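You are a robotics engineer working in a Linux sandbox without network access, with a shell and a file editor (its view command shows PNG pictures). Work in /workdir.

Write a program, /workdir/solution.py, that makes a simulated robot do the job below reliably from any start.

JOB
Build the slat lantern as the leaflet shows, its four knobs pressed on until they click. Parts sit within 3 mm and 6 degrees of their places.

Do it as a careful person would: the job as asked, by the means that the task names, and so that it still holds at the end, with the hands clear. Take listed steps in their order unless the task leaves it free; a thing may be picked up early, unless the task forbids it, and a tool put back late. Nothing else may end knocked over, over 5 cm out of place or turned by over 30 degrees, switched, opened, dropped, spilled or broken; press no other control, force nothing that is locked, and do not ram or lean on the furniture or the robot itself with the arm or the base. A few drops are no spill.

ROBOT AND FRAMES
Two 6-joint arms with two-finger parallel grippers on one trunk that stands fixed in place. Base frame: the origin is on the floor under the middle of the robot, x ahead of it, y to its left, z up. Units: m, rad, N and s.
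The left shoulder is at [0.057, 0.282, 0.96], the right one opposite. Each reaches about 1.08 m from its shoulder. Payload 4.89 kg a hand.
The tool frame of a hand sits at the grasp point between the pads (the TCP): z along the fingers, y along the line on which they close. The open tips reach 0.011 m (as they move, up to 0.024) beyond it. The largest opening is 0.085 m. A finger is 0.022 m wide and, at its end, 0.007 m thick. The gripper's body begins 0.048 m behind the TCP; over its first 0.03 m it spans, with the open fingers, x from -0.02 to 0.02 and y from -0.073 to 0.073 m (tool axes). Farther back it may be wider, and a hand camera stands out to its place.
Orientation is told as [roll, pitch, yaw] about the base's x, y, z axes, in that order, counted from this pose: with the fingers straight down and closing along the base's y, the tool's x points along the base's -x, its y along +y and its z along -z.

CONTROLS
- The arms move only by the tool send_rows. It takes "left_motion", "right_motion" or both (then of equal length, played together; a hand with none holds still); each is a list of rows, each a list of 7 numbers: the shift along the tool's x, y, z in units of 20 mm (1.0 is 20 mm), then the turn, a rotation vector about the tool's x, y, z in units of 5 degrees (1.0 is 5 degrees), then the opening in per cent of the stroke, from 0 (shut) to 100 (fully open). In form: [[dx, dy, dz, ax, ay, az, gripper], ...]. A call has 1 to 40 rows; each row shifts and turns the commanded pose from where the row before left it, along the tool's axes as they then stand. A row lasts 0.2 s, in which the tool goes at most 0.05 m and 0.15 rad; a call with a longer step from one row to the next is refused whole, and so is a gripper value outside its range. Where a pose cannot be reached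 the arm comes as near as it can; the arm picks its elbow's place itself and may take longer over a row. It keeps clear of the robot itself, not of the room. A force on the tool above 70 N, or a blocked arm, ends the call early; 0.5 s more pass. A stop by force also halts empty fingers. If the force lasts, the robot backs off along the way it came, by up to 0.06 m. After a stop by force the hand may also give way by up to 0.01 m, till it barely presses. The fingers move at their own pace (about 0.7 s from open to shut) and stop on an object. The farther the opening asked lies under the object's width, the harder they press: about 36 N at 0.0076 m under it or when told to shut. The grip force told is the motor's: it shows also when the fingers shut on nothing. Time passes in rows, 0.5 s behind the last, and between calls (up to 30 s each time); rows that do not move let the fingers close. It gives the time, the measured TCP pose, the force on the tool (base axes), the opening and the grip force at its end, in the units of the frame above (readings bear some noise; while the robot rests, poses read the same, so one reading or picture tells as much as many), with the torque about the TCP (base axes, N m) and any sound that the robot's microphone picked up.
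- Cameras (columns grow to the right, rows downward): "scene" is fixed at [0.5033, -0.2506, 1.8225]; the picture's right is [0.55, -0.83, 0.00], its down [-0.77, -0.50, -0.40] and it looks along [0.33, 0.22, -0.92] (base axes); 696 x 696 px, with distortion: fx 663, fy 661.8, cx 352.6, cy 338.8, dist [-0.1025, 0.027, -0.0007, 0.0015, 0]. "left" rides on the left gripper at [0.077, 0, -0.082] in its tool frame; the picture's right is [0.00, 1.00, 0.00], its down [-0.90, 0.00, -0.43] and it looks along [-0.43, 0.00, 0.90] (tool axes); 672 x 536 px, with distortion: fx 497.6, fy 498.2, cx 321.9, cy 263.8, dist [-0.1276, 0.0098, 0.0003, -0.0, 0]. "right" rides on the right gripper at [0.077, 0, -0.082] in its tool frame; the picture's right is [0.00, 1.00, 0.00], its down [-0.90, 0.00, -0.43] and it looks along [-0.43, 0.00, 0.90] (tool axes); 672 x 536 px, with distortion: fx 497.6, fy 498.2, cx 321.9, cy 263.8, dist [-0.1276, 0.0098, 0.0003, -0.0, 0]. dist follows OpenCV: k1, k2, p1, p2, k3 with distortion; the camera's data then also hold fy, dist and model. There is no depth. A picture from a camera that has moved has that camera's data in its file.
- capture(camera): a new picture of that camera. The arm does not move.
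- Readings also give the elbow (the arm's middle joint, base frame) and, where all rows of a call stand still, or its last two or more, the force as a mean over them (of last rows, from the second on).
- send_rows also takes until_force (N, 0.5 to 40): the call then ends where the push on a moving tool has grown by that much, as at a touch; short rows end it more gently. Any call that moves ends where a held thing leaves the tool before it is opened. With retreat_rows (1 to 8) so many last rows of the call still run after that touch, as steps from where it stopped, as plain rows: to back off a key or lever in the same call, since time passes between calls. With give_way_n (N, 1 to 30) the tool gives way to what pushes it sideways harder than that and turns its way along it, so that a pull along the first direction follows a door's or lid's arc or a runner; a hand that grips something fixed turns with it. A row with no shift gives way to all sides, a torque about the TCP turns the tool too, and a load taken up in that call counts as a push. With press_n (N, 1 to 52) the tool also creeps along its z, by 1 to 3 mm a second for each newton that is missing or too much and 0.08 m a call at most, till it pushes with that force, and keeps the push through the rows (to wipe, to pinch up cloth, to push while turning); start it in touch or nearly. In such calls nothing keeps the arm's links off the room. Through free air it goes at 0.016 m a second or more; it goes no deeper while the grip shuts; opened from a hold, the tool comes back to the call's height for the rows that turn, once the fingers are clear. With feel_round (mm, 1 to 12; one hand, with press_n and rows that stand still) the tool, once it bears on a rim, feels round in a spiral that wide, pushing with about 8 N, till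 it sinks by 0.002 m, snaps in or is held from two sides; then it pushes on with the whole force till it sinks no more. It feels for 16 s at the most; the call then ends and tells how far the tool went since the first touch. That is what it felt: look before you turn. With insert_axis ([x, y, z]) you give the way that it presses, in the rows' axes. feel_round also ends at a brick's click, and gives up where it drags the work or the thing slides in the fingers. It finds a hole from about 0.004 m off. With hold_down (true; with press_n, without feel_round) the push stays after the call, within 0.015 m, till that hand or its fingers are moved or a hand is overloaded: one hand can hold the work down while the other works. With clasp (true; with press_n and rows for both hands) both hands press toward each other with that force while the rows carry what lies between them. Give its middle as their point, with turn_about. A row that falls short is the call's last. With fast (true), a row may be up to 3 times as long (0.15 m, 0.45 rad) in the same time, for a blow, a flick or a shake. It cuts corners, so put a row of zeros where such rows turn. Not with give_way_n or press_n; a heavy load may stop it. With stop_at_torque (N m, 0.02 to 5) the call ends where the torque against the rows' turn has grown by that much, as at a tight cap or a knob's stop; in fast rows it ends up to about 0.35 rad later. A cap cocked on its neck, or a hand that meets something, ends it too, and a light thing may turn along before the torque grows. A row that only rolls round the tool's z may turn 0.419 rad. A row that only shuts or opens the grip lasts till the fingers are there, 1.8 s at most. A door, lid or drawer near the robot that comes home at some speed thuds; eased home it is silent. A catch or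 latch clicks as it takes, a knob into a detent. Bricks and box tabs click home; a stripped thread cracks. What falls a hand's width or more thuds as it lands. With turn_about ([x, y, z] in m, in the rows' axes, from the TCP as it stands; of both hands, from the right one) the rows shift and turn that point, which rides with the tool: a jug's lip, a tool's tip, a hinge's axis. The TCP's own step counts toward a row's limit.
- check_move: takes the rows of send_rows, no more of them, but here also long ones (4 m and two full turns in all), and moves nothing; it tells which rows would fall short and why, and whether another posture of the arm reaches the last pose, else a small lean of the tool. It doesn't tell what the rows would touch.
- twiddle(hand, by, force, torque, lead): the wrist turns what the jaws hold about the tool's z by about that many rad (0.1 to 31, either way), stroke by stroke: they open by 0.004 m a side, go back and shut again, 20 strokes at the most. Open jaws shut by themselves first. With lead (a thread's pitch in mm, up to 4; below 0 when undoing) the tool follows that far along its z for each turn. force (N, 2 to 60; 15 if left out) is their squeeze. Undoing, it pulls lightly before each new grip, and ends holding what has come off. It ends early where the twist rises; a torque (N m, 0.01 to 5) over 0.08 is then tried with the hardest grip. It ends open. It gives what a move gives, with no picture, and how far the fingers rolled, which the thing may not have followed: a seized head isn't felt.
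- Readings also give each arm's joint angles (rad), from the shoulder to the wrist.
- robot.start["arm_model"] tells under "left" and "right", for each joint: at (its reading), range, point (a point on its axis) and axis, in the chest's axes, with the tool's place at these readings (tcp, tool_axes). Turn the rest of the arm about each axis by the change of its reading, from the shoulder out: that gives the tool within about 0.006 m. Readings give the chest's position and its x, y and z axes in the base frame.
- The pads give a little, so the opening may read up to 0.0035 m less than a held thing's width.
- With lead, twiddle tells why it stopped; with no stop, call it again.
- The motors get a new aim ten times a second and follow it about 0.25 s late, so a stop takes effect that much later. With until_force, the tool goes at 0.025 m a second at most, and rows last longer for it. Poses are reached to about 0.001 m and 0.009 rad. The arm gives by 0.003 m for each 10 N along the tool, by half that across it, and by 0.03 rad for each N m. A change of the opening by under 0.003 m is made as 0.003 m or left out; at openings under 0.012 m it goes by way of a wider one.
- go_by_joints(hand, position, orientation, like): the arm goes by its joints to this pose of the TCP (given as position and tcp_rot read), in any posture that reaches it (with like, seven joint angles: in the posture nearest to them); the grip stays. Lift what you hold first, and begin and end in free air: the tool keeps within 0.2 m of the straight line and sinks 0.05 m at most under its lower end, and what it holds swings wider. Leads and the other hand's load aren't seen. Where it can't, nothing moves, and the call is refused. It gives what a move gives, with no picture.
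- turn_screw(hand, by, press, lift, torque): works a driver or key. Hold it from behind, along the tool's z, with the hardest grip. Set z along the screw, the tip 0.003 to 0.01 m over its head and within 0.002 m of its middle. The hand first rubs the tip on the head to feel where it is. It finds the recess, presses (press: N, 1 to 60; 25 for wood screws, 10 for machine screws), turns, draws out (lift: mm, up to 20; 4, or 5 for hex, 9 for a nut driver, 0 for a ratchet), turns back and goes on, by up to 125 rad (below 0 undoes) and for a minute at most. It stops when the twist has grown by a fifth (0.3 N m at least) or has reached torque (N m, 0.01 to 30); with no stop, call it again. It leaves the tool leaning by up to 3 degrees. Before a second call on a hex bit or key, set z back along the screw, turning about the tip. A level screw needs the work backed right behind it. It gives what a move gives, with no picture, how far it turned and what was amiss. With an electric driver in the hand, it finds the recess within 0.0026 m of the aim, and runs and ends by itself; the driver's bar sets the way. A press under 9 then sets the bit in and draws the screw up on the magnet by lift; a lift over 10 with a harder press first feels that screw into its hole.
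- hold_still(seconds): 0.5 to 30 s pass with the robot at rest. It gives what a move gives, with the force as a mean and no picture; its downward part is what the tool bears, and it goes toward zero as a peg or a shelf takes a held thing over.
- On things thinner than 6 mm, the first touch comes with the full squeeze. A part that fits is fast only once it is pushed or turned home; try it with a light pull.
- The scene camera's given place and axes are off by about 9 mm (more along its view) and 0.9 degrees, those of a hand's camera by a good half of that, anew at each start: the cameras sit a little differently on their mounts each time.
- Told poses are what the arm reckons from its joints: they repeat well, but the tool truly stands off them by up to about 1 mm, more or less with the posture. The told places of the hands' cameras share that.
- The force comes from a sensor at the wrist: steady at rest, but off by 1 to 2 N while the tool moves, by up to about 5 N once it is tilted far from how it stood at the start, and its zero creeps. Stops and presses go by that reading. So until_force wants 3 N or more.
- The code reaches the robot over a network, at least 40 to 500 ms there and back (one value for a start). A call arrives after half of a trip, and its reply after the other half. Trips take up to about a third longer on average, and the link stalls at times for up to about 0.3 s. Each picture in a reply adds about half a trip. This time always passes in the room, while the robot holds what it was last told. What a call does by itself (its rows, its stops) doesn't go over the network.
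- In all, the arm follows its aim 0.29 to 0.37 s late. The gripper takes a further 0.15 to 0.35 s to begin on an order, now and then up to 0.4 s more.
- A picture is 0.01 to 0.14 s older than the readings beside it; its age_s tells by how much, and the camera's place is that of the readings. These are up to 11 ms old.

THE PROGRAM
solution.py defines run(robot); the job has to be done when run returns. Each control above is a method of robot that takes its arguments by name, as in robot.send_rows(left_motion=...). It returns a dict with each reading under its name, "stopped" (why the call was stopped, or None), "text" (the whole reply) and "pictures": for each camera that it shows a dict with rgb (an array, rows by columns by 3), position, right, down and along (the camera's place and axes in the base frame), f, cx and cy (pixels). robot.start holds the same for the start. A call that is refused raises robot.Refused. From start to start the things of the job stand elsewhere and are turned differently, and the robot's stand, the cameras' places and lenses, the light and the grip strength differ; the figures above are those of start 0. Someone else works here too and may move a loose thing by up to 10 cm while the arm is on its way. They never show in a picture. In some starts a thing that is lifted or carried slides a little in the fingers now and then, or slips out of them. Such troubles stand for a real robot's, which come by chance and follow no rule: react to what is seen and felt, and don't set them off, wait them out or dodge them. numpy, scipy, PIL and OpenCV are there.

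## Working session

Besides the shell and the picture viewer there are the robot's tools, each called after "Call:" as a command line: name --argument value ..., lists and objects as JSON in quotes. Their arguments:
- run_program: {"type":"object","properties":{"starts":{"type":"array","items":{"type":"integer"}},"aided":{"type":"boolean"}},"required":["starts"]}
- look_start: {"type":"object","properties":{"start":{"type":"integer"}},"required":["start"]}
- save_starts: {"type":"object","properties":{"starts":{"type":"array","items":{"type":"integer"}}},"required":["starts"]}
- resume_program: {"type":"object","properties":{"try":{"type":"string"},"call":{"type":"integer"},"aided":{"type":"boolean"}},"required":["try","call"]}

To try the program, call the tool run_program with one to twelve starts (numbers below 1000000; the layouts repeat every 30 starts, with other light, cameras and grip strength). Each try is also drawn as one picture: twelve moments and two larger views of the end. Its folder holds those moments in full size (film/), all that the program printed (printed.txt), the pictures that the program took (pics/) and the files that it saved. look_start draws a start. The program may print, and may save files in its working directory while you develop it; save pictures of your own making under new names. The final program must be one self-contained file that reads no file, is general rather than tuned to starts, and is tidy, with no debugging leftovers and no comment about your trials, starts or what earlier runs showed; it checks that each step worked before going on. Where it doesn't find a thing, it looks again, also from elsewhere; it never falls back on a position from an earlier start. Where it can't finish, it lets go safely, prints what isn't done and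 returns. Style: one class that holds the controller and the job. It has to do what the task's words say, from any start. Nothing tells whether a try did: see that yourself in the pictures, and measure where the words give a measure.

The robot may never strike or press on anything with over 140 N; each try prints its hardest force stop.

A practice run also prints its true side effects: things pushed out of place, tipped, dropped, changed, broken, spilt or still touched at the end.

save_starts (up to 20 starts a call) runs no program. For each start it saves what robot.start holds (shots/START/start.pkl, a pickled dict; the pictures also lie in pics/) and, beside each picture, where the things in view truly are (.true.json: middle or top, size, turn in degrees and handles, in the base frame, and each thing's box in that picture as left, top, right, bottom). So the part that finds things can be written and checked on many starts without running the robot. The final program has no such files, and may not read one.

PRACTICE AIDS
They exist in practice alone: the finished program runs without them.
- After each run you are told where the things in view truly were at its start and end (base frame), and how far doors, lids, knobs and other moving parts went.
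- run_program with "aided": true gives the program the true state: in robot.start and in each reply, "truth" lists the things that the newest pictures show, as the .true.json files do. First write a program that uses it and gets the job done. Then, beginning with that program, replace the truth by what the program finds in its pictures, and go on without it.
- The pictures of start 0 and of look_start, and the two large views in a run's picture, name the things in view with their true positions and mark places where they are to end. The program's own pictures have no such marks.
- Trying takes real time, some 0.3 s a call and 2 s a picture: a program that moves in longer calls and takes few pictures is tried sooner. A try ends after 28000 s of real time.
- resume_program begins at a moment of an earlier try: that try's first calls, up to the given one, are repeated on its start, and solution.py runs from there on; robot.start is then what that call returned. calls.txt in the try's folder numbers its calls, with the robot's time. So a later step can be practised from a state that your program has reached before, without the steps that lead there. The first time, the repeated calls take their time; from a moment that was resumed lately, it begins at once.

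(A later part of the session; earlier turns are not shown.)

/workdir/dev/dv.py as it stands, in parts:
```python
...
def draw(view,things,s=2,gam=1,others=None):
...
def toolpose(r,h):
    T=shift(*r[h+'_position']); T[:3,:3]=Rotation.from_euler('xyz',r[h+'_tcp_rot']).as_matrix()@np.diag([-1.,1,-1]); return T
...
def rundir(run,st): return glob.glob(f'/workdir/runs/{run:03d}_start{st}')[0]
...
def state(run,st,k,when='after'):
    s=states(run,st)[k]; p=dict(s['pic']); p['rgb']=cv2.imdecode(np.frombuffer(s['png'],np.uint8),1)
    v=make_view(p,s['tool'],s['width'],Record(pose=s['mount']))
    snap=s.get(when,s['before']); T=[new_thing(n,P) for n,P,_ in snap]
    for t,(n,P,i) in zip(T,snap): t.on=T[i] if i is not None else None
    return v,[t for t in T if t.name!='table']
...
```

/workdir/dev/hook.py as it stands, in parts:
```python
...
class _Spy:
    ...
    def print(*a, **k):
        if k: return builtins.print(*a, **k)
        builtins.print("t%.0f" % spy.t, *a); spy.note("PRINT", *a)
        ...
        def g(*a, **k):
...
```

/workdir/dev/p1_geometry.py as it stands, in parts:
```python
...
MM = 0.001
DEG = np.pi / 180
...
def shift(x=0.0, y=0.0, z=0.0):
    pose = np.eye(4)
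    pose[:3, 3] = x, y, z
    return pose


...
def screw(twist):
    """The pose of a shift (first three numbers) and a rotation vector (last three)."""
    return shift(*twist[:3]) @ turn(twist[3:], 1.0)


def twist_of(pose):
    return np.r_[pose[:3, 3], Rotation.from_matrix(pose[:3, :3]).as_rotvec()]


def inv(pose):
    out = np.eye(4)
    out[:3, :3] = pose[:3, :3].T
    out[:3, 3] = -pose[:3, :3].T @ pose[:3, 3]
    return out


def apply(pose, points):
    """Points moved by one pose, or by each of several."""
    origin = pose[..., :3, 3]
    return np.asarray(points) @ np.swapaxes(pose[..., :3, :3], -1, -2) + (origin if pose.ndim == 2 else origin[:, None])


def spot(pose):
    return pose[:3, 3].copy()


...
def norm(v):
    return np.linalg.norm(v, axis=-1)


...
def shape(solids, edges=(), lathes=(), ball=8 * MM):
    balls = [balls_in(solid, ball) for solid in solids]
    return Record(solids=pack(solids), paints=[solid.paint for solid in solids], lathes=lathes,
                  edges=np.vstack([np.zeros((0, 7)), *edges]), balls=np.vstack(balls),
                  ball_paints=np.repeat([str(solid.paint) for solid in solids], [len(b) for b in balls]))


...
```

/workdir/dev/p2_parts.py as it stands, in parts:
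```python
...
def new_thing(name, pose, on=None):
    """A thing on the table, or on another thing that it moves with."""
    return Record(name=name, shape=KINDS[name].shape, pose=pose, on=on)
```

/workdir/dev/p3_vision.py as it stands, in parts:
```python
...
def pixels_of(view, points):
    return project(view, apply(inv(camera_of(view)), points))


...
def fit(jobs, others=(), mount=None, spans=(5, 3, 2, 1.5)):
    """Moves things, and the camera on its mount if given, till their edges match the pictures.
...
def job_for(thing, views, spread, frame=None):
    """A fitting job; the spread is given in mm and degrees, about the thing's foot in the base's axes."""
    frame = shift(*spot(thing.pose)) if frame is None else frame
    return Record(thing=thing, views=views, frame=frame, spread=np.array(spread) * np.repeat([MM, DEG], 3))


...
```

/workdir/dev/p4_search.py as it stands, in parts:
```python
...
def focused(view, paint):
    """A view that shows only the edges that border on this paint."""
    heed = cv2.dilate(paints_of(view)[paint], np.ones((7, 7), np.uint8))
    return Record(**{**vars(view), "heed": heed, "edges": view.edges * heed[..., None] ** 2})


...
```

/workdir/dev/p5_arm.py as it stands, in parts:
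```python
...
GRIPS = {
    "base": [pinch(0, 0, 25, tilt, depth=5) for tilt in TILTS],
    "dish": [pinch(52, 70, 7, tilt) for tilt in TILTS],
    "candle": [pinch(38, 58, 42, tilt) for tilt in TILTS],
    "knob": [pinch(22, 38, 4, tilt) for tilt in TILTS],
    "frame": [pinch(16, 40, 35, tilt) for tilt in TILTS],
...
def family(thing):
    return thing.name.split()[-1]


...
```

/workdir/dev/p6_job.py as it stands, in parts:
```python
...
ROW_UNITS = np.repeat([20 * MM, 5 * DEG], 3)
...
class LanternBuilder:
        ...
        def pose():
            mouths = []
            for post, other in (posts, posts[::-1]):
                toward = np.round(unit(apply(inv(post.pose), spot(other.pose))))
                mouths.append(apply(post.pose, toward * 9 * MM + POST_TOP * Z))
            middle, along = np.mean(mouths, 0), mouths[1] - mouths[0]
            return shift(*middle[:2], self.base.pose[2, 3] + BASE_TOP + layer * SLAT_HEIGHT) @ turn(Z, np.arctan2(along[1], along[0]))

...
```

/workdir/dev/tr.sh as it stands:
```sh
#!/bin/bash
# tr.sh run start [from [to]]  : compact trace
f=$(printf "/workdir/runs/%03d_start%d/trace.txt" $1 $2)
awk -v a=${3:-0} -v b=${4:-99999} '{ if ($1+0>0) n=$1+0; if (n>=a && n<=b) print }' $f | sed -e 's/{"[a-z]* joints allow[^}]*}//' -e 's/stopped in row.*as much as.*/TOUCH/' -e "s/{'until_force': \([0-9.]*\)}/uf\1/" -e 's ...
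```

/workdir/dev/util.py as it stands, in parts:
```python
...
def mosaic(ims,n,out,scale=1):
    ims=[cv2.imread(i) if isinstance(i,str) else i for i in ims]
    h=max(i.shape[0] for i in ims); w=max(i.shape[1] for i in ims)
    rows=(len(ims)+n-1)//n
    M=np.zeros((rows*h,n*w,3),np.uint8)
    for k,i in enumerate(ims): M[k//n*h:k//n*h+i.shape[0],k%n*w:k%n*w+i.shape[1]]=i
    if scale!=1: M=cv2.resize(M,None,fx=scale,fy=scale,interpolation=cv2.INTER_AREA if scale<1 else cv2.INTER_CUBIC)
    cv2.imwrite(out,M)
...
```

Call:
run_program --starts '[0,1,3,4]'

```text
start 0: the program ran to its end; ended at 862 s after 473 calls; force stops 0; side effects: lantern slat yellow is still touched; picture: runs/011_start0/film.png
truly, at the start (base frame, m): lantern base middle [0.777, -0.062, 0.754], turned -17.0 degrees; candle dish middle [0.785, -0.349, 0.75], turned 149.0 degrees; pillar candle middle [0.839, -0.426, 0.775], turned -113.0 degrees; corner post middle [0.844, -0.207, 0.83], turned -88.0 degrees; corner post middle [0.72, -0.21, 0.83], turned 2.0 degrees; door post middle [0.906, -0.205, 0.83], turned -88.0 degrees; door post middle [0.782, -0.209, 0.83], turned 92.0 degrees; red slat middle [0.799, 0.114, 0.765], turned -87.0 degrees; red slat middle [0.675, 0.108, 0.765], turned -87.0 degrees; red slat middle [0.891, 0.12, 0.765], turned -87.0 degrees; yellow slat middle [0.737, 0.111, 0.765], turned -87.0 degrees; yellow slat middle [0.922, 0.121, 0.765], turned -87.0 degrees; yellow slat middle [0.829, 0.116, 0.765], turned -87.0 degrees; teal slat middle [0.706, 0.109, 0.765], turned -87.0 degrees; teal slat middle [0.86, 0.118, 0.765], turned -87.0 degrees; teal slat middle [0.768, 0.113, 0.765], turned -87.0 degrees
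truly, at the end (base frame, m): lantern base middle [0.706, -0.048, 0.754], turned -20.0 degrees; candle dish middle [0.706, -0.049, 0.773], turned 173.0 degrees; pillar candle middle [0.707, -0.049, 0.803], turned -73.0 degrees; corner post middle [0.777, -0.016, 0.832], turned 159.0 degrees; corner post middle [0.738, -0.121, 0.832], turned 70.0 degrees; door post middle [0.673, 0.022, 0.832], turned -20.0 degrees; door post middle [0.635, -0.081, 0.832], turned -20.0 degrees; red slat middle [0.758, -0.067, 0.787], turned -110.0 degrees; red slat middle [0.687, -0.1, 0.788], turned -21.0 degrees; red slat middle [0.725, 0.004, 0.787], turned -20.0 degrees; yellow slat middle [0.737, 0.111, 0.765], turned -87.0 degrees; yellow slat middle [0.724, 0.003, 0.826], turned -20.0 degrees; yellow slat middle [0.757, -0.072, 0.909], turned -111.0 degrees; teal slat middle [0.706, 0.109, 0.765], turned -87.0 degrees; teal slat middle [0.768, 0.113, 0.765], turned -87.0 degrees; lantern top middle [0.88, 0.401, 0.769], turned -105.0 degrees
t124 dish: in the recess
t181 candle: in the dish
t243 corner post: in the back right socket
t300 corner post: in the back left socket
t354 door post: in the front right socket
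t407 door post: in the front left socket
t467 red slat: in the left grooves
t524 red slat: in the back grooves
t579 red slat: in the right grooves
t636 yellow slat: in the left grooves
t862 CRASH ['run', 'build', 'install', 'bring', 'carry', 'put'] RuntimeError("the yellow slat won't go into the back grooves")
end t862 calls 473 pics 88 cpu 35

start 1: the program ran to its end; ended at 1208 s after 691 calls; force stops 0; side effects: none; picture: runs/011_start1/film.png
truly, at the start (base frame, m): lantern base middle [0.755, 0.034, 0.754], turned -106.0 degrees; candle dish middle [0.694, -0.392, 0.75], turned 61.0 degrees; pillar candle middle [0.827, -0.218, 0.775], turned -71.0 degrees; corner post middle [0.856, -0.105, 0.83], turned -90.0 degrees; corner post middle [0.732, -0.105, 0.83], turned 0.0 degrees; door post middle [0.918, -0.105, 0.83], turned -90.0 degrees; door post middle [0.794, -0.105, 0.83], turned 90.0 degrees; red slat middle [0.86, 0.232, 0.765], turned -87.0 degrees; red slat middle [0.736, 0.227, 0.765], turned -87.0 degrees; red slat middle [0.952, 0.236, 0.765], turned -87.0 degrees; yellow slat middle [0.798, 0.229, 0.765], turned -87.0 degrees; yellow slat middle [0.983, 0.238, 0.765], turned -87.0 degrees; yellow slat middle [0.891, 0.234, 0.765], turned -87.0 degrees; teal slat middle [0.767, 0.228, 0.765], turned -87.0 degrees; teal slat middle [0.922, 0.235, 0.765], turned -87.0 degrees; teal slat middle [0.829, 0.231, 0.765], turned -87.0 degrees
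truly, at the end (base frame, m): lantern base middle [0.716, 0.02, 0.754], turned -106.0 degrees; candle dish middle [0.715, 0.02, 0.773], turned 105.0 degrees; pillar candle middle [0.716, 0.02, 0.803], turned -42.0 degrees; corner post middle [0.648, -0.017, 0.832], turned -16.0 degrees; corner post middle [0.754, -0.048, 0.832], turned 74.0 degrees; door post middle [0.678, 0.089, 0.832], turned -106.0 degrees; red slat middle [0.701, -0.033, 0.787], turned -16.0 degrees; red slat middle [0.663, 0.036, 0.787], turned -106.0 degrees; red slat middle [0.769, 0.005, 0.787], turned -106.0 degrees; yellow slat middle [0.769, 0.006, 0.826], turned -106.0 degrees; yellow slat middle [0.701, -0.033, 0.826], turned -16.0 degrees; teal slat middle [0.768, 0.005, 0.865], turned -106.0 degrees; teal slat middle [0.701, -0.033, 0.865], turned -16.0 degrees; lantern top middle [0.716, 0.02, 0.917], turned 164.0 degrees; post knob middle [0.754, -0.048, 0.912], turned -80.0 degrees; post knob middle [0.678, 0.089, 0.912], turned 86.0 degrees
t118 dish: in the recess
t167 candle: in the dish
t215 corner post: in the back left socket
t264 corner post: in the back right socket
t315 door post: in the front right socket
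t361 door post: in the front left socket
t417 red slat: in the left grooves
t466 red slat: in the back grooves
t511 red slat: in the right grooves
t589 yellow slat: in the left grooves
t634 yellow slat: in the back grooves
t686 yellow slat: in the right grooves
t733 teal slat: in the left grooves
t782 teal slat: in the back grooves
t853 teal slat: in the right grooves
t899 frame: in its place over the pins
t915 looking for the knob
t965 knob: in its place on a pin
t1043 knob: in its place on a pin
t1105 knob: in its place on a pin
t1180 knob: in its place on a pin
end t1208 calls 691 pics 165 cpu 60

start 3: the program ran to its end; ended at 1142 s after 722 calls; force stops 0; side effects: lantern knob is still touched; picture: runs/011_start3/film.png
truly, at the start (base frame, m): lantern base middle [0.928, 0.008, 0.754], turned 93.0 degrees; candle dish middle [0.995, -0.339, 0.75], turned -23.0 degrees; pillar candle middle [0.777, -0.399, 0.775], turned 38.0 degrees; corner post middle [0.85, -0.157, 0.83], turned -84.0 degrees; corner post middle [0.727, -0.17, 0.83], turned 6.0 degrees; door post middle [0.911, -0.15, 0.83], turned -84.0 degrees; door post middle [0.788, -0.163, 0.83], turned 96.0 degrees; red slat middle [0.808, 0.188, 0.765], turned -86.0 degrees; red slat middle [0.684, 0.178, 0.765], turned -86.0 degrees; red slat middle [0.9, 0.195, 0.765], turned -86.0 degrees; yellow slat middle [0.746, 0.183, 0.765], turned -86.0 degrees; yellow slat middle [0.931, 0.197, 0.765], turned -86.0 degrees; yellow slat middle [0.839, 0.19, 0.765], turned -86.0 degrees; teal slat middle [0.715, 0.18, 0.765], turned -86.0 degrees; teal slat middle [0.869, 0.192, 0.765], turned -86.0 degrees; teal slat middle [0.777, 0.185, 0.765], turned -86.0 degrees
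truly, at the end (base frame, m): lantern base middle [0.729, -0.006, 0.754], turned 91.0 degrees; candle dish middle [0.728, -0.006, 0.773], turned -7.0 degrees; pillar candle middle [0.729, -0.007, 0.803], turned 70.0 degrees; corner post middle [0.676, -0.062, 0.832], turned 1.0 degrees; corner post middle [0.785, -0.06, 0.832], turned 90.0 degrees; door post middle [0.784, 0.05, 0.832], turned -89.0 degrees; door post middle [0.673, 0.048, 0.832], turned -89.0 degrees; red slat middle [0.73, -0.061, 0.787], turned 1.0 degrees; red slat middle [0.674, -0.006, 0.787], turned -89.0 degrees; red slat middle [0.785, -0.006, 0.787], turned -90.0 degrees; yellow slat middle [0.675, -0.006, 0.826], turned -89.0 degrees; yellow slat middle [0.785, -0.005, 0.826], turned -89.0 degrees; yellow slat middle [0.731, -0.061, 0.826], turned 1.0 degrees; teal slat middle [0.785, -0.005, 0.865], turned -89.0 degrees; teal slat middle [0.731, -0.061, 0.865], turned 1.0 degrees; lantern top middle [0.73, -0.006, 0.917], turned 1.0 degrees
t163 dish: in the recess
t210 candle: in the dish
t256 corner post: in the back left socket
t302 corner post: in the back right socket
t352 door post: in the front right socket
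t404 door post: in the front left socket
t456 red slat: in the left grooves
t505 red slat: in the back grooves
t553 red slat: in the right grooves
t594 yellow slat: in the left grooves
t643 yellow slat: in the back grooves
t687 yellow slat: in the right grooves
t735 teal slat: in the left grooves
t780 teal slat: in the back grooves
t827 teal slat: in the right grooves
t873 frame: in its place over the pins
t1142 CRASH ['run', 'build', 'install', 'bring', 'carry', 'put'] RuntimeError("the knob won't go into its place on a pin")
end t1142 calls 722 pics 138 cpu 51

start 4: the program ran to its end; ended at 1044 s after 576 calls; force stops 0; side effects: none; picture: runs/011_start4/film.png
truly, at the start (base frame, m): lantern base middle [0.82, 0.022, 0.754], turned -89.0 degrees; candle dish middle [0.681, 0.02, 0.75], turned 144.0 degrees; pillar candle middle [0.983, 0.063, 0.775], turned -127.0 degrees; corner post middle [0.877, -0.112, 0.83], turned -86.0 degrees; corner post middle [0.753, -0.122, 0.83], turned 4.0 degrees; door post middle [0.939, -0.107, 0.83], turned -86.0 degrees; door post middle [0.815, -0.117, 0.83], turned 94.0 degrees; red slat middle [0.874, 0.234, 0.765], turned -103.0 degrees; red slat middle [0.753, 0.261, 0.765], turned -103.0 degrees; red slat middle [0.965, 0.214, 0.765], turned -103.0 degrees; yellow slat middle [0.814, 0.248, 0.765], turned -103.0 degrees; yellow slat middle [0.995, 0.207, 0.765], turned -103.0 degrees; yellow slat middle [0.905, 0.227, 0.765], turned -103.0 degrees; teal slat middle [0.784, 0.254, 0.765], turned -103.0 degrees; teal slat middle [0.935, 0.22, 0.765], turned -103.0 degrees; teal slat middle [0.844, 0.241, 0.765], turned -103.0 degrees
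truly, at the end (base frame, m): lantern base middle [0.71, 0.016, 0.754], turned -95.0 degrees; candle dish middle [0.71, 0.016, 0.773], turned 139.0 degrees; pillar candle middle [0.71, 0.016, 0.803], turned -132.0 degrees; corner post middle [0.65, -0.035, 0.832], turned -5.0 degrees; corner post middle [0.76, -0.043, 0.832], turned 85.0 degrees; door post middle [0.769, 0.067, 0.832], turned -94.0 degrees; door post middle [0.659, 0.076, 0.832], turned -95.0 degrees; red slat middle [0.705, -0.038, 0.787], turned 176.0 degrees; red slat middle [0.764, 0.012, 0.787], turned 86.0 degrees; yellow slat middle [0.765, 0.012, 0.826], turned 85.0 degrees; yellow slat middle [0.706, -0.039, 0.826], turned 176.0 degrees; teal slat middle [0.765, 0.011, 0.865], turned 85.0 degrees; teal slat middle [0.706, -0.039, 0.865], turned 175.0 degrees; lantern top middle [0.71, 0.016, 0.917], turned 176.0 degrees; post knob middle [0.68, -0.097, 0.752], turned -68.0 degrees; post knob middle [0.651, -0.034, 0.914], turned -78.0 degrees
t158 dish: in the recess
t211 candle: in the dish
t263 corner post: in the back left socket
t312 corner post: in the back right socket
t364 door post: in the front right socket
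t410 door post: in the front left socket
t497 red slat: in the left grooves
t549 red slat: in the back grooves
t605 red slat: in the right grooves
t663 yellow slat: in the left grooves
t716 yellow slat: in the back grooves
t769 yellow slat: in the right grooves
t824 teal slat: in the left grooves
t875 teal slat: in the back grooves
t956 teal slat: in the right grooves
t996 frame: in its place over the pins
t1044 CRASH ['run', 'build', 'install', 'bring', 'carry', 'sits'] RuntimeError('the knob is not seen in its place on a pin')
end t1044 calls 576 pics 144 cpu 52
```

```bash
cd /workdir/dev && W=330 ./tr.sh 11 1 500 | grep -n "press\|TEXT\|PRINT" | grep -v travel | head -32
```

```text
32:PRINT frame: in its place over the pins
42:PRINT looking for the knob
91:PRINT knob: in its place on a pin
94:561 LOOK#140 left press
97:562 t976 L press/steer r4 p [647.4,-17.2,964.5] F [0.5,1.5,0.2] w 0.0 
98:563 t977 L press/steer r2 p [646.3,-17.1,964.5] F [0.8,1.6,0.3] w 0.0 
99:564 t978 L press/steer r2 p [646.4,-17.1,964.5] F [0.7,1.8,0.4] w 0.0 
100:565 t980 L press/steer r2 p [647.1,-17.2,963.8] F [0.8,1.3,0.1] w 0.0 
101:566 t983 L press r12 uf4.0 p [647.2,-17.4,949.2] F [0.7,1.1,1.2] w 0.0 TOUCH {'TOUCH
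102:567 t985 L press r6 {'press_n': 15} p [648.2,-17.8,948.9] F [-0.4,1.8,15.7] w 0.0 
103: TEXT 't: 984.7\nleft_position: [0.6482,-0.0178,0.9489]\nleft_tcp_rot: [0.0,-0.002,-0.548]\nleft_contact_force: [-0.4,1.8,15.7]\nleft_mean force: [-0.03,1.62,12.53]\nleft_wrist_torque: [-0.17,0.12,0.01]\nleft_grip_width: 0.0\nleft_gripper_force: 34.2\nleft_joint angles: [0.456,0.618,0.0,1.251,1.871,1.571,-0.093]\nleft_elbow: [0.
104:568 t987 L press r6 {'press_n': 30} p [648.6,-17.6,947.8] F [-1.3,1.9,30.7] w 0.0 {'heard': 'snap'}
105: TEXT 't: 986.9\nleft_position: [0.6486,-0.0176,0.9478]\nleft_tcp_rot: [0.0,-0.007,-0.548]\nleft_contact_force: [-1.3,1.9,30.7]\nleft_mean force: [-0.98,2.19,26.81]\nleft_wrist_torque: [-0.14,0.15,0.01]\nleft_grip_width: 0.0\nleft_gripper_force: 34.0\nleft_joint angles: [0.456,0.618,0.0,1.258,1.881,1.571,-0.093]\nleft_elbow: [0.
106:569 t989 L press r6 {'press_n': 50} p [649.3,-18.6,947.8] F [-2.3,3.1,51.2] w 0.0 
107: TEXT 't: 989.0\nleft_position: [0.6493,-0.0186,0.9478]\nleft_tcp_rot: [0.002,-0.015,-0.548]\nleft_contact_force: [-2.3,3.1,51.2]\nleft_mean force: [-1.87,3.03,46.34]\nleft_wrist_torque: [-0.14,0.2,0.0]\nleft_grip_width: 0.0\nleft_gripper_force: 33.6\nleft_joint angles: [0.456,0.618,0.0,1.262,1.894,1.571,-0.093]\nleft_elbow: [0.
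108:570 t991 L press/back_off r7 p [647.2,-17.1,990.9] F [0.6,1.8,-0.1] w 0.0 
156:PRINT knob: in its place on a pin
158:603 LOOK#148 right press
161:604 t1049 R press/steer r5 p [752.3,-47.8,964.5] F [0.9,0.3,0.8] w 0.0 
162:605 t1052 R press r12 uf4.0 p [752.2,-47.7,949.2] F [0.6,0.4,1.6] w 0.0 TOUCH {'TOUCH
163:606 t1054 R press r6 {'press_n': 15} p [752.3,-47.7,948.9] F [1.0,0.6,13.6] w 0.0 
164: TEXT 't: 1054.2\nleft_position: [0.5384,0.3589,1.1209]\nleft_tcp_rot: [0.0,-0.005,0.0]\nleft_contact_force: [0.8,1.3,-0.1]\nleft_mean force: [0.84,1.29,0.03]\nleft_wrist_torque: [-0.16,0.12,-0.01]\nleft_grip_width: 0.0\nleft_gripper_force: 29.8\nleft_joint angles: [-0.155,-0.068,0.0,1.695,1.63,1.571,-0.155]\nleft_elbow: [0.0319
165:607 t1056 R press r6 {'press_n': 30} p [753.0,-47.2,947.9] F [-0.8,-0.8,31.0] w 0.0 {'heard': 'snap'}
166: TEXT 't: 1056.3\nleft_position: [0.5379,0.3589,1.1214]\nleft_tcp_rot: [0.0,-0.005,0.0]\nleft_contact_force: [0.9,1.2,-0.1]\nleft_mean force: [0.8,1.31,0.06]\nleft_wrist_torque: [-0.14,0.14,-0.01]\nleft_grip_width: 0.0\nleft_gripper_force: 30.0\nleft_joint angles: [-0.155,-0.068,0.0,1.695,1.63,1.571,-0.155]\nleft_elbow: [0.0319,
167:608 t1058 R press r6 {'press_n': 50} p [753.8,-47.1,947.6] F [-1.6,-1.1,50.0] w 0.0 
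168: TEXT 't: 1058.4\nleft_position: [0.5374,0.3589,1.1217]\nleft_tcp_rot: [0.0,-0.005,0.0]\nleft_contact_force: [0.8,1.5,0.0]\nleft_mean force: [0.79,1.27,0.09]\nleft_wrist_torque: [-0.17,0.11,-0.01]\nleft_grip_width: 0.0\nleft_gripper_force: 30.5\nleft_joint angles: [-0.155,-0.068,0.0,1.695,1.63,1.571,-0.155]\nleft_elbow: [0.0319,
169:609 t1061 R press/back_off r7 p [751.8,-47.9,990.3] F [0.1,0.5,0.6] w 0.0 
214:PRINT knob: in its place on a pin
217:640 LOOK#156 left press
220:641 t1116 L press/steer r4 p [783.0,58.2,964.3] F [1.0,1.1,0.6] w 0.0 
221:642 t1117 L press/steer r2 p [783.0,58.2,964.5] F [0.7,1.3,0.5] w 0.0 
222:643 t1118 L press/steer r2 p [783.0,58.1,963.7] F [0.6,1.3,0.6] w 0.0 
```

View /workdir/runs/011_start1/film.png

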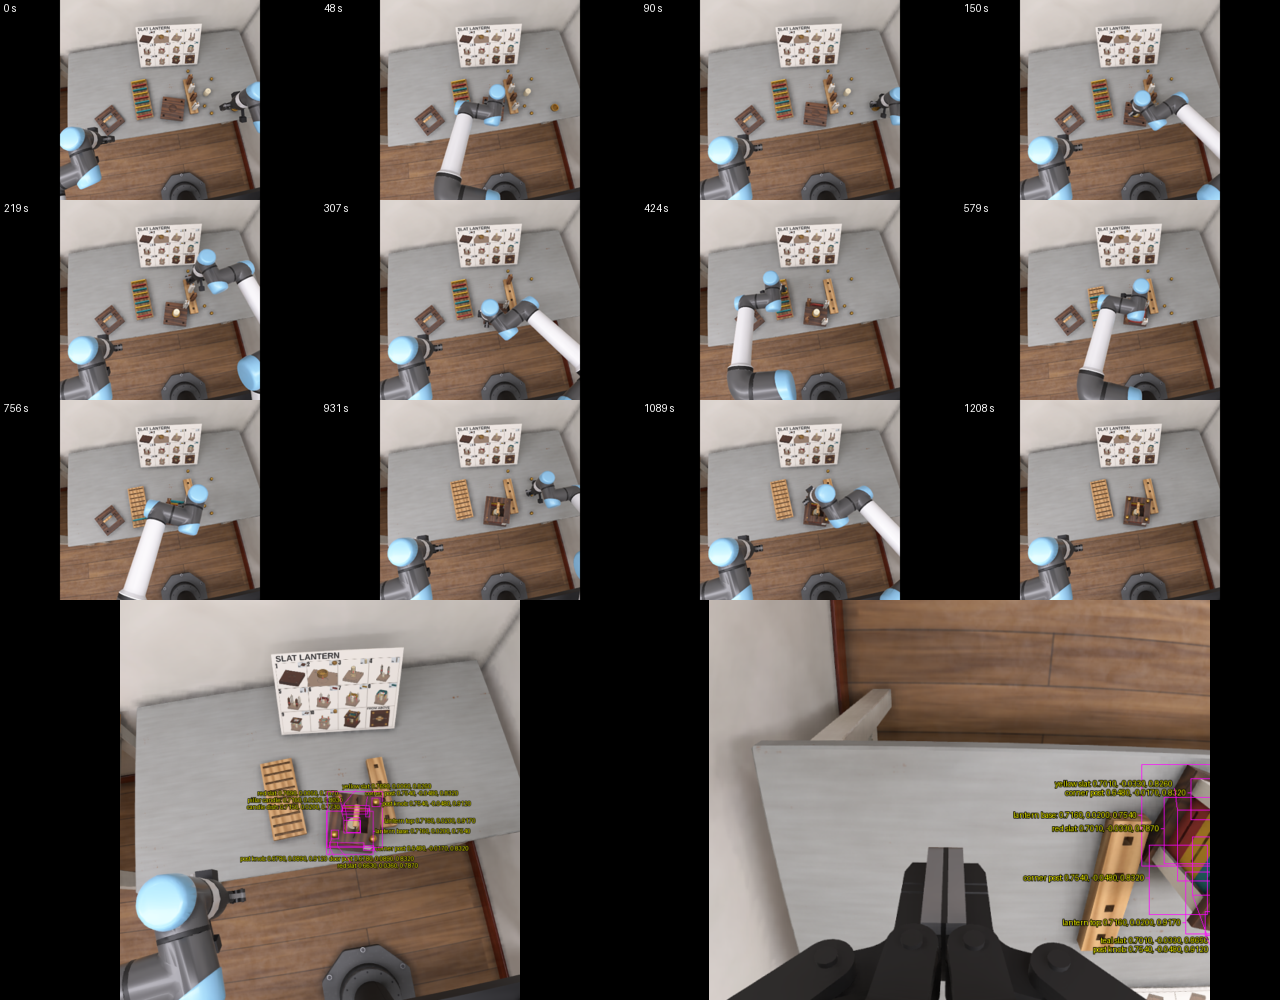

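```bash
cd /workdir/dev && ./tr.sh 11 0 | awk '/PRINT yellow slat: in the left/{f=1} f' | grep -v reach_for | sed -n 8,42p; echo; ./tr.sh 11 3 | awk '/PRINT frame/{f=1} f' | grep -v reach_for | sed -n 5,30p; echo; ./tr.sh 11 4 562 | head -24
```

```text
342 t652 L take/shut_on/set_opening r1 p [829.1,124.4,792.2] F [0.2,-0.4,-0.2] w 5.9 
343 t655 L take r5 p [828.8,124.5,814.4] F [0.1,-0.7,-0.9] w 5.9 
344 LOOK#84 left take
 check_load yellow slat d [0.19,-0.01,0.18] [0.45,-0.45,0.29] sup 0.84/121
345 t660 L put/travel r17 p [760.7,-59.4,966.1] F [0.0,-0.5,-0.3] w 5.9 
346 LOOK#85 left put/aim_at
 check_load yellow slat d [0.69,1.76,0.49] [2.0,-0.46,-0.04] sup 0.77/122
 refit base d [-0.07,-0.03,-0.1] [0.01,0.05,-0.01] sup 0.84/1045
 refit corner post d [0.04,0.47,0.02] [0.16,0.03,0.03] sup 0.97/156
 refit corner post d [0.39,0.35,-0.02] [-0.02,-0.03,-0.03] sup 0.81/41
347 t662 L put/steer r2 p [760.1,-58.2,964.9] F [0.1,-0.4,-0.2] w 5.9 
348 t664 L put/steer r2 p [760.9,-59.0,965.2] F [0.0,-0.4,-0.6] w 5.9 
349 t665 L put/steer r2 p [760.8,-59.0,965.2] F [-0.1,-0.4,-0.7] w 5.9 
350 t667 L put/steer r2 p [760.5,-58.1,965.1] F [0.0,-0.9,-0.6] w 5.9 
351 t670 L put r9 uf4.0 p [760.0,-59.7,936.5] F [0.2,-0.6,-0.1] w 5.9 
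352 LOOK#86 left put/aim_at
 check_load yellow slat d [1.92,4.43,1.95] [3.35,-1.49,-0.39] sup 0.62/101 0.89/98
 refit base d [0.15,-0.2,0.24] [0.02,-0.01,-0.01] sup 0.84/836
 refit corner post d [0.13,0.06,0.09] [-0.06,-0.01,0.59] sup 0.98/150
 refit corner post d [0.05,-0.08,0.0] [-0.01,-0.03,-0.15] sup 0.74/30 0.74/30
353 t672 L put/steer r3 p [758.9,-61.2,934.1] F [-0.3,-0.3,-0.7] w 5.9 
354 t674 L put/steer r2 p [759.8,-60.7,934.0] F [-0.5,-0.7,-0.3] w 5.9 
355 t675 L put/steer r2 p [759.7,-60.7,934.1] F [-0.4,-0.6,-0.5] w 5.9 
356 t677 L put/steer r2 p [759.8,-60.7,934.0] F [-0.2,-0.6,-0.5] w 5.9 
357 t678 L put/lower/meets r6 uf4.0 p [759.8,-60.8,933.6] F [-0.2,-0.1,0.6] w 5.9 TOUCH {'TOUCH
358 t680 L put r3 p [759.8,-60.8,937.0] F [-0.7,-0.9,-1.3] w 5.9 
359 t682 L put r2 uf4.0 p [759.6,-61.7,936.8] F [-0.4,-0.7,-1.1] w 5.9 
360 LOOK#87 left put/aim_at
 check_load yellow slat d [-0.34,-0.16,-0.2] [0.03,0.51,0.16] sup 0.75/102
 refit base d [-0.02,0.13,-0.12] [-0.05,-0.03,-0.11] sup 0.81/875
 refit corner post d [-0.06,0.07,0.1] [-0.02,0.05,-0.05] sup 0.95/153
 refit corner post d [0.05,-0.4,0.02] [-0.01,-0.05,-0.21] sup 0.88/39
361 t684 L put/steer r2 p [759.1,-60.9,937.1] F [-0.4,-0.5,-0.6] w 5.9 
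362 t685 L put/steer r2 p [759.7,-60.2,937.0] F [-0.6,-0.9,-0.8] w 5.9 
363 t687 L put/steer r2 p [759.4,-61.6,937.0] F [-0.1,-1.1,-0.6] w 5.9 

539 t891 R take/shut_on/set_opening r1 p [708.7,-253.8,768.5] F [1.3,0.0,0.2] w 21.9 
540 t893 R take r4 p [709.4,-253.6,780.4] F [-0.1,0.0,-0.5] w 21.9 
541 LOOK#134 right take
 check_load knob d [-0.63,-0.51,2.92] [-0.19,-10.99,0.17] sup 0.74/42 0.77/44 0.88/42
542 t898 R put/travel r18 p [679.2,-61.3,950.2] F [0.7,0.7,-0.7] w 21.9 
543 LOOK#135 right put/aim_at
 check_load knob d [0.18,0.05,0.76] [0.02,0.54,0.01] sup 0.93/43
 refit base d [0.45,0.62,-0.19] [-0.0,-0.04,-0.2] sup 0.81/421
 refit frame d [-0.12,-0.0,0.15] [0.2,0.08,0.26] sup 0.95/95
544 t900 R put/steer r2 p [679.1,-61.5,950.3] F [1.0,-0.1,0.1] w 21.9 
545 t901 R put/steer r2 p [679.1,-61.4,950.1] F [1.2,0.4,-0.9] w 21.9 
546 t902 R put r4 uf4.0 p [678.9,-61.3,941.6] F [0.8,0.4,-0.6] w 21.9 
547 LOOK#136 right put/aim_at
 check_load knob d [-0.08,-0.08,0.05] [-0.17,0.2,0.0] sup 0.92/44
 refit base d [-0.28,0.15,-0.12] [-0.02,0.03,-0.02] sup 0.86/393
 refit frame d [-0.02,-0.03,0.07] [0.04,0.0,0.05] sup 0.93/82
548 t904 R put/steer r2 p [679.7,-60.6,941.7] F [0.4,0.2,-0.6] w 21.9 
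549 t906 R put/steer r2 p [678.1,-60.8,940.6] F [0.8,0.3,-0.6] w 21.9 
550 t907 R put/steer r2 p [678.8,-61.4,941.7] F [0.5,0.5,-0.6] w 21.9 
551 t908 R put/steer r2 p [679.6,-60.9,940.4] F [0.3,0.2,-0.7] w 21.9 
552 t910 R put/lower/meets r5 uf4.0 p [679.4,-60.7,933.0] F [-0.4,0.1,0.3] w 21.9 
553 t911 R put/lower/meets r2 uf4.0 p [679.6,-60.6,932.7] F [0.2,0.4,0.6] w 21.9 TOUCH {'TOUCH
554 t912 R put/lower/meets r2 uf4.0 p [679.6,-60.6,932.6] F [0.1,0.4,0.3] w 21.9 TOUCH {'TOUCH
555 t913 R put/lower/meets r2 uf4.0 p [679.7,-60.6,932.6] F [0.4,0.5,0.5] w 21.9 TOUCH {'TOUCH
556 t915 R put/lower/meets r7 uf4.0 p [679.8,-60.5,932.6] F [0.3,0.5,0.7] w 21.9 TOUCH {'TOUCH
557 t916 R put r4 p [679.6,-60.7,941.8] F [0.1,0.5,-0.5] w 21.9 

562 LOOK#141 right put/aim_at
 check_load knob d [-0.03,-0.01,0.09] [0.07,-0.02,0.0] sup 1.00/41
 refit base d [0.24,-0.5,-0.41] [0.0,0.07,0.04] sup 0.81/521
 refit frame d [-0.02,0.02,-0.01] [0.01,0.09,-0.04] sup 0.92/105
563 t1024 R put/steer r2 p [651.0,-35.3,953.8] F [-0.1,-1.9,0.2] w 21.1 
564 t1026 R put/steer r2 p [651.4,-34.7,953.4] F [-0.5,-1.1,1.1] w 21.1 
565 t1027 R put/steer r2 p [651.5,-34.8,954.7] F [-0.8,-1.4,0.9] w 21.1 
566 t1028 R put/steer r2 p [650.9,-34.1,954.2] F [-0.4,-2.6,0.5] w 21.1 
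567 t1030 R put r4 uf4.0 p [651.7,-34.8,945.3] F [-0.8,-1.1,0.5] w 21.1 
568 LOOK#142 right put/aim_at
 check_load knob d [-0.01,0.0,0.02] [-0.08,-0.14,0.0] sup 0.93/42
 refit base d [-0.22,-0.01,0.03] [-0.01,0.06,0.02] sup 0.80/501
 refit frame d [0.04,0.0,0.03] [0.02,-0.03,-0.04] sup 0.91/90
569 t1032 R put/steer r2 p [651.7,-34.8,945.2] F [-1.2,-1.2,0.4] w 21.1 
570 t1034 R put/lower/meets r6 uf4.0 p [651.5,-35.0,937.4] F [-0.5,-1.5,1.0] w 21.1 
571 t1036 R put/lower/meets r3 uf4.0 p [651.7,-35.0,931.5] F [-1.0,-1.4,1.5] w 21.1 
572 t1038 R put/lower/meets r5 uf4.0 p [651.6,-34.7,929.7] F [-0.8,-1.2,1.9] w 21.1 TOUCH {'TOUCH
573 t1039 R put/set_opening r1 p [651.6,-34.7,929.7] F [-0.7,-0.8,1.5] w 38.4 
574 t1041 R put/back_off r7 p [651.5,-34.7,1000.2] F [-0.3,-1.9,0.7] w 38.4 
575 t1044 R sits/peer/travel r7 p [722.1,23.2,1017.9] F [-0.8,-1.3,1.0] w 38.4 
576 LOOK#143 right sits/peer
 refit base d [0.16,-0.14,0.2] [0.01,-0.06,-0.0] sup 0.80/588
 refit knob d [-2.45,0.7,-0.03] [-0.01,-0.0,-0.0] sup 0.35/23 0.72/18
Traceback (most recent call last):
```

```bash
cd /workdir/dev && cat >> dv.py <<'EOF'
def held_of(v,T): return min([t for t in T if t.on is None and family(t) in GRIPS and t.name!='base'],key=lambda t:norm(apply(t.pose,t.shape.balls[:,:3])-spot(v.tool)).min())
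EOF
python -c "
from dv import *
ims=[]
for st,k,w in((0,84,'after'),(0,85,'before'),(0,85,'after'),(0,86,'before'),(0,86,'after'),(0,87,'after')):
    v,T=state(11,st,k,w)
    im=draw(v,[held_of(v,T)],3,.7,others=[]); ims.append(im[3*140:,3*250:3*410])
mosaic(ims,6,'../tmp/a.png',.62)
ims=[]
for st,k,w in((3,133,'after'),(3,134,'before'),(3,134,'after'),(3,135,'after'),(4,143,'before'),(4,143,'after')):
    v,T=state(11,st,k,w); t=held_of(v,T) if st==3 else [t for t in T if t.name=='knob' and t.on][0]
    c=pixels_of(v,spot(t.pose)[None]+.012*Z)[0].astype(int)*3
    im=draw(v,[t],3,.8,others=[]); ims.append(im[max(0,c[1]-220):c[1]+220,max(0,c[0]-220):c[0]+220])
mosaic(ims,3,'../tmp/b.png',.9)
"
```

```text
(no output)
```

View /workdir/tmp/a.png

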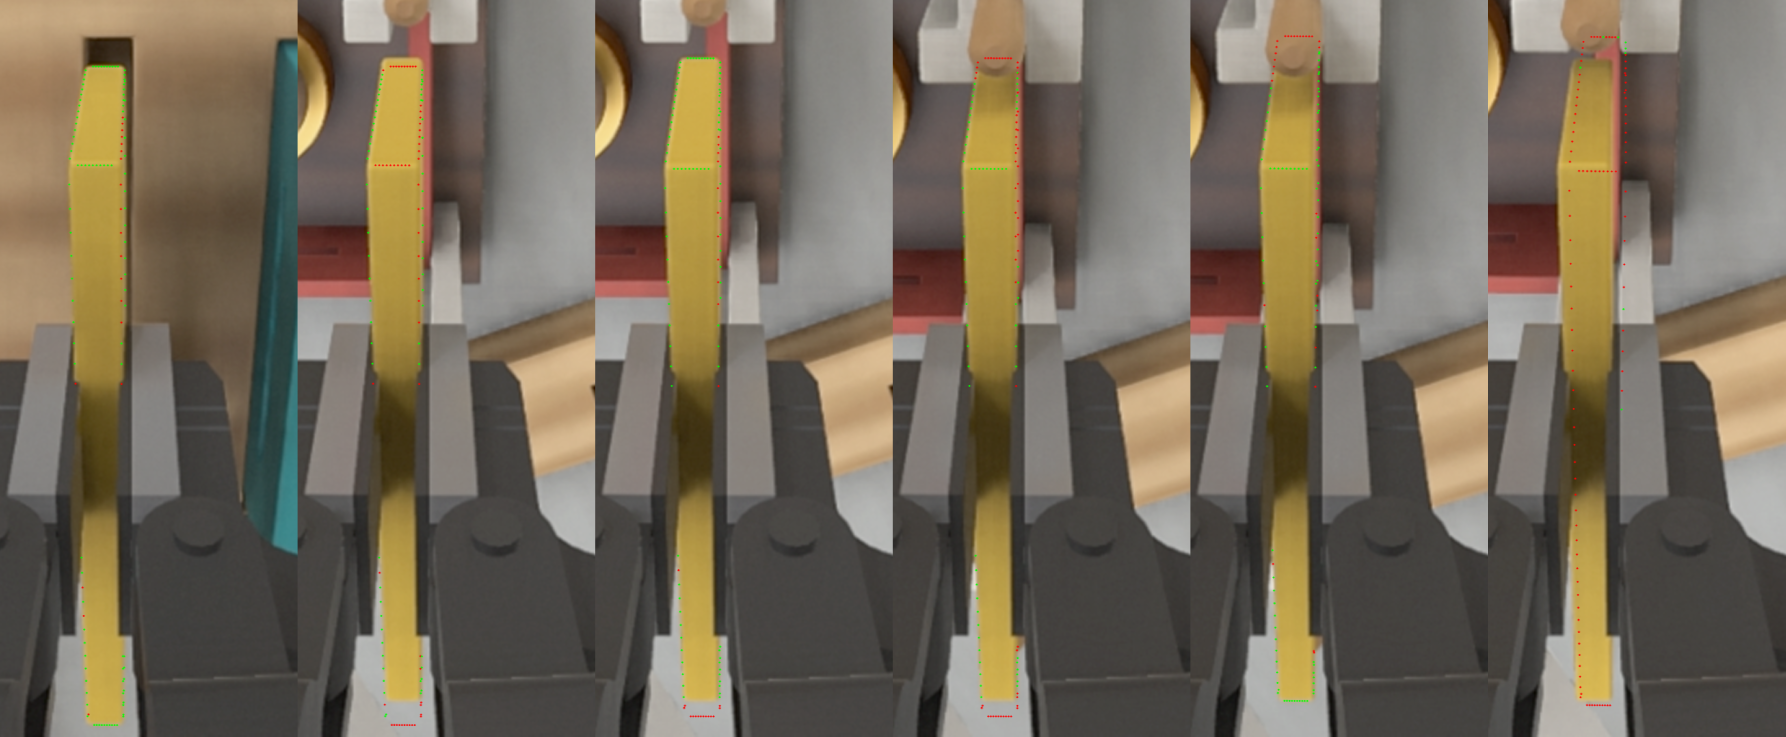

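View /workdir/tmp/b.png

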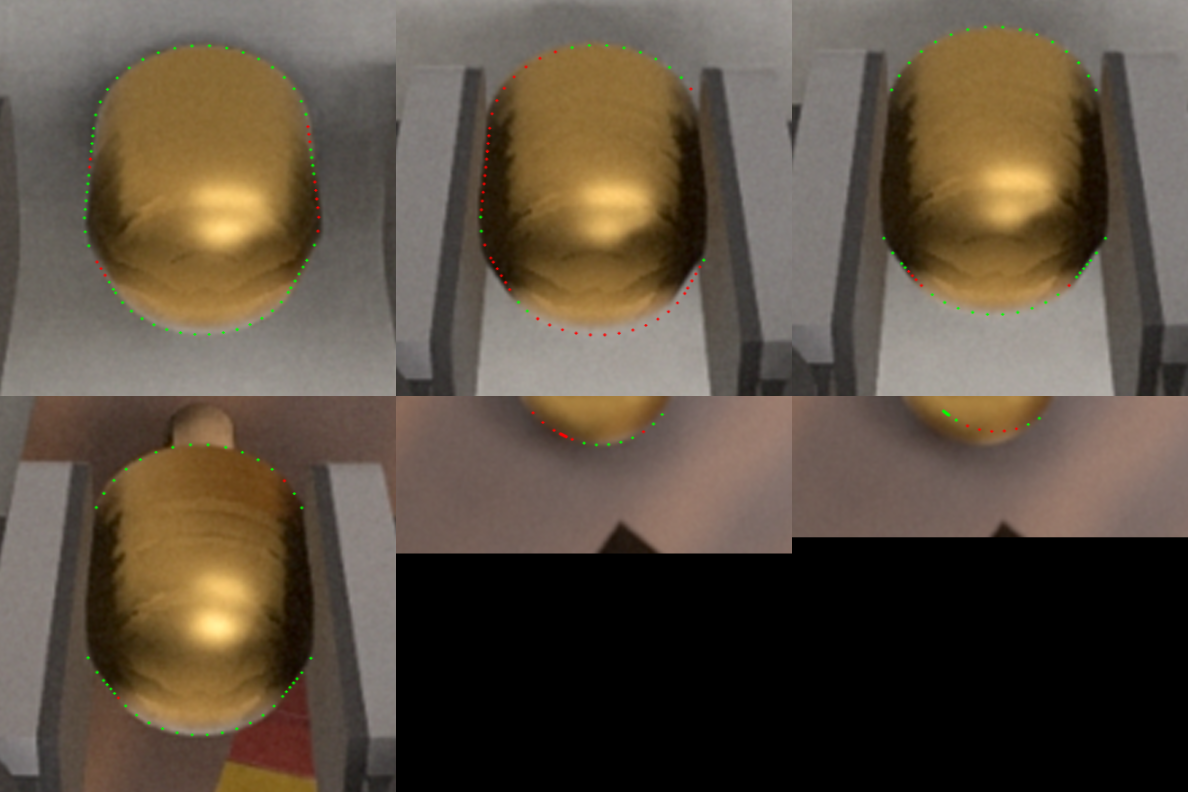

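```bash
cd /workdir/dev && cat > t23.py <<'EOF'
from dv import *
v0,T0=state(11,0,84,'after'); p=held_of(v0,T0); g=inv(p.pose)@v0.tool
v,T=state(11,0,85,'after'); part=held_of(v,T); others=[t for t in T if t is not part]; v=focused(v,'yellow')
frame=v.tool@shift(z=.01); R=[]
for x in(-2,0,2):
  for z in(0,2,4,6):
    for a in(-4,-2,0,2,4):
        t=new_thing(part.name,frame@screw(np.array([x*MM,0,z*MM,0,a*DEG,0]))@inv(frame)@v.tool@inv(g))
        j,=fit([job_for(t,[v],(6,.3,6,.3,6,.3),frame)],others)
        d=twist_of(inv(frame)@t.pose@g@inv(v.tool)@frame); R.append((round(j.support,2),*np.round(d[[0,2]]*1e3,1),round(d[4]/DEG,1)))
for r in sorted(set(R))[::-1][:6]: print(np.array(r))
M=[]
for st in(0,1,3,4):
    for n,stack,h,tool,kw,rep in pickle.load(open(rundir(11,st)+'/moves.pkl','rb')):
        rows=np.array(kw[h+'_motion'])[:,:6]*ROW_UNITS; P=tool
        for r in rows: P=P@screw(r)
        M.append((st,n,stack,h,spot(P)-spot(tool),spot(toolpose(rep,h))-spot(P),rep['stopped'],'until_force' in kw,len(rows),np.array(rep[h+'_joint angles'])))
for tag,f in(('steer',lambda m:'steer' in m[2] and norm(m[4])<1.5e-3),('lower',lambda m:'lower' in m[2] and not m[6]),('travel',lambda m:'travel' in m[2]),('open',lambda m:'set_opening' in m[2])):
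    A=np.array([np.r_[m[4],m[5]] for m in M if f(m)])*1e3; print(tag,len(A),'err rms',A[:,3:].std(0),'slope',[round(np.polyfit(A[:,i],A[:,3+i],1)[0],2) for i in range(3)] if tag=='steer' else '')
for i,m in enumerate(M):
    if m[0]==3 and 544<=m[1]<=553: print(m[1],m[2][-16:],m[4]*1e3,m[5]*1e3,np.round((m[9]-M[i-1][9])*1e3))
EOF
OMP_NUM_THREADS=1 python t23.py
```

```text
[ 0.85 -0.5   2.3   2.6 ]
[ 0.83 -0.5   2.3   2.6 ]
[ 0.82  1.   -0.9   1.1 ]
[ 0.82 -0.5   2.3   2.6 ]
[ 0.81 -0.3   3.    1.8 ]
[ 0.81 -0.5   2.3   2.6 ]
steer 583 err rms [0.41 0.41 0.41] slope [np.float64(0.61), np.float64(0.66), np.float64(0.62)]
lower 149 err rms [0.33 0.3  0.55] slope 
travel 272 err rms [0.67 0.51 0.62] slope 
open 144 err rms [0.19 0.14 0.17] slope 
544 /put/steer/glide [-0.03  0.09 -0.04] [-0.07 -0.29  0.14] [  0.  -5.   0.  10.  11.  -3. -11.]
545 /put/steer/glide [ 0.03  0.21 -0.1 ] [-0.03 -0.11 -0.1 ] [0. 0. 0. 0. 0. 0. 0.]
546 /carry/put/glide [ 0.05  0.25 -8.97] [-0.25 -0.15  0.47] [ 0. 11.  0.  5.  7.  3. 11.]
548 /put/steer/glide [ 0.03  0.17 -0.33] [0.77 0.53 0.43] [  0.  -4.   0.   6.  10.  -3. -11.]
549 /put/steer/glide [-0.45 -0.25 -0.39] [-1.15  0.05 -0.71] [ 0. -2.  0.  6.  5.  0.  2.]
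550 /put/steer/glide [ 0.51 -0.13  0.27] [ 0.19 -0.47  0.83] [ 2. -1.  0.  2.  4.  7.  2.]
551 /put/steer/glide [ 0.09  0.23 -0.39] [ 0.71  0.27 -0.91] [-2.  5.  0. -7. -5. -9.  5.]
552 ower/meets/glide [ 0.    0.   -7.36] [-0.2   0.2  -0.04] [ 0.  3.  0. 12. 15.  0.  0.]
553 ower/meets/glide [ 0.   -0.   -4.96] [0.2  0.1  4.66] [0. 0. 0. 4. 6. 0. 0.]
```

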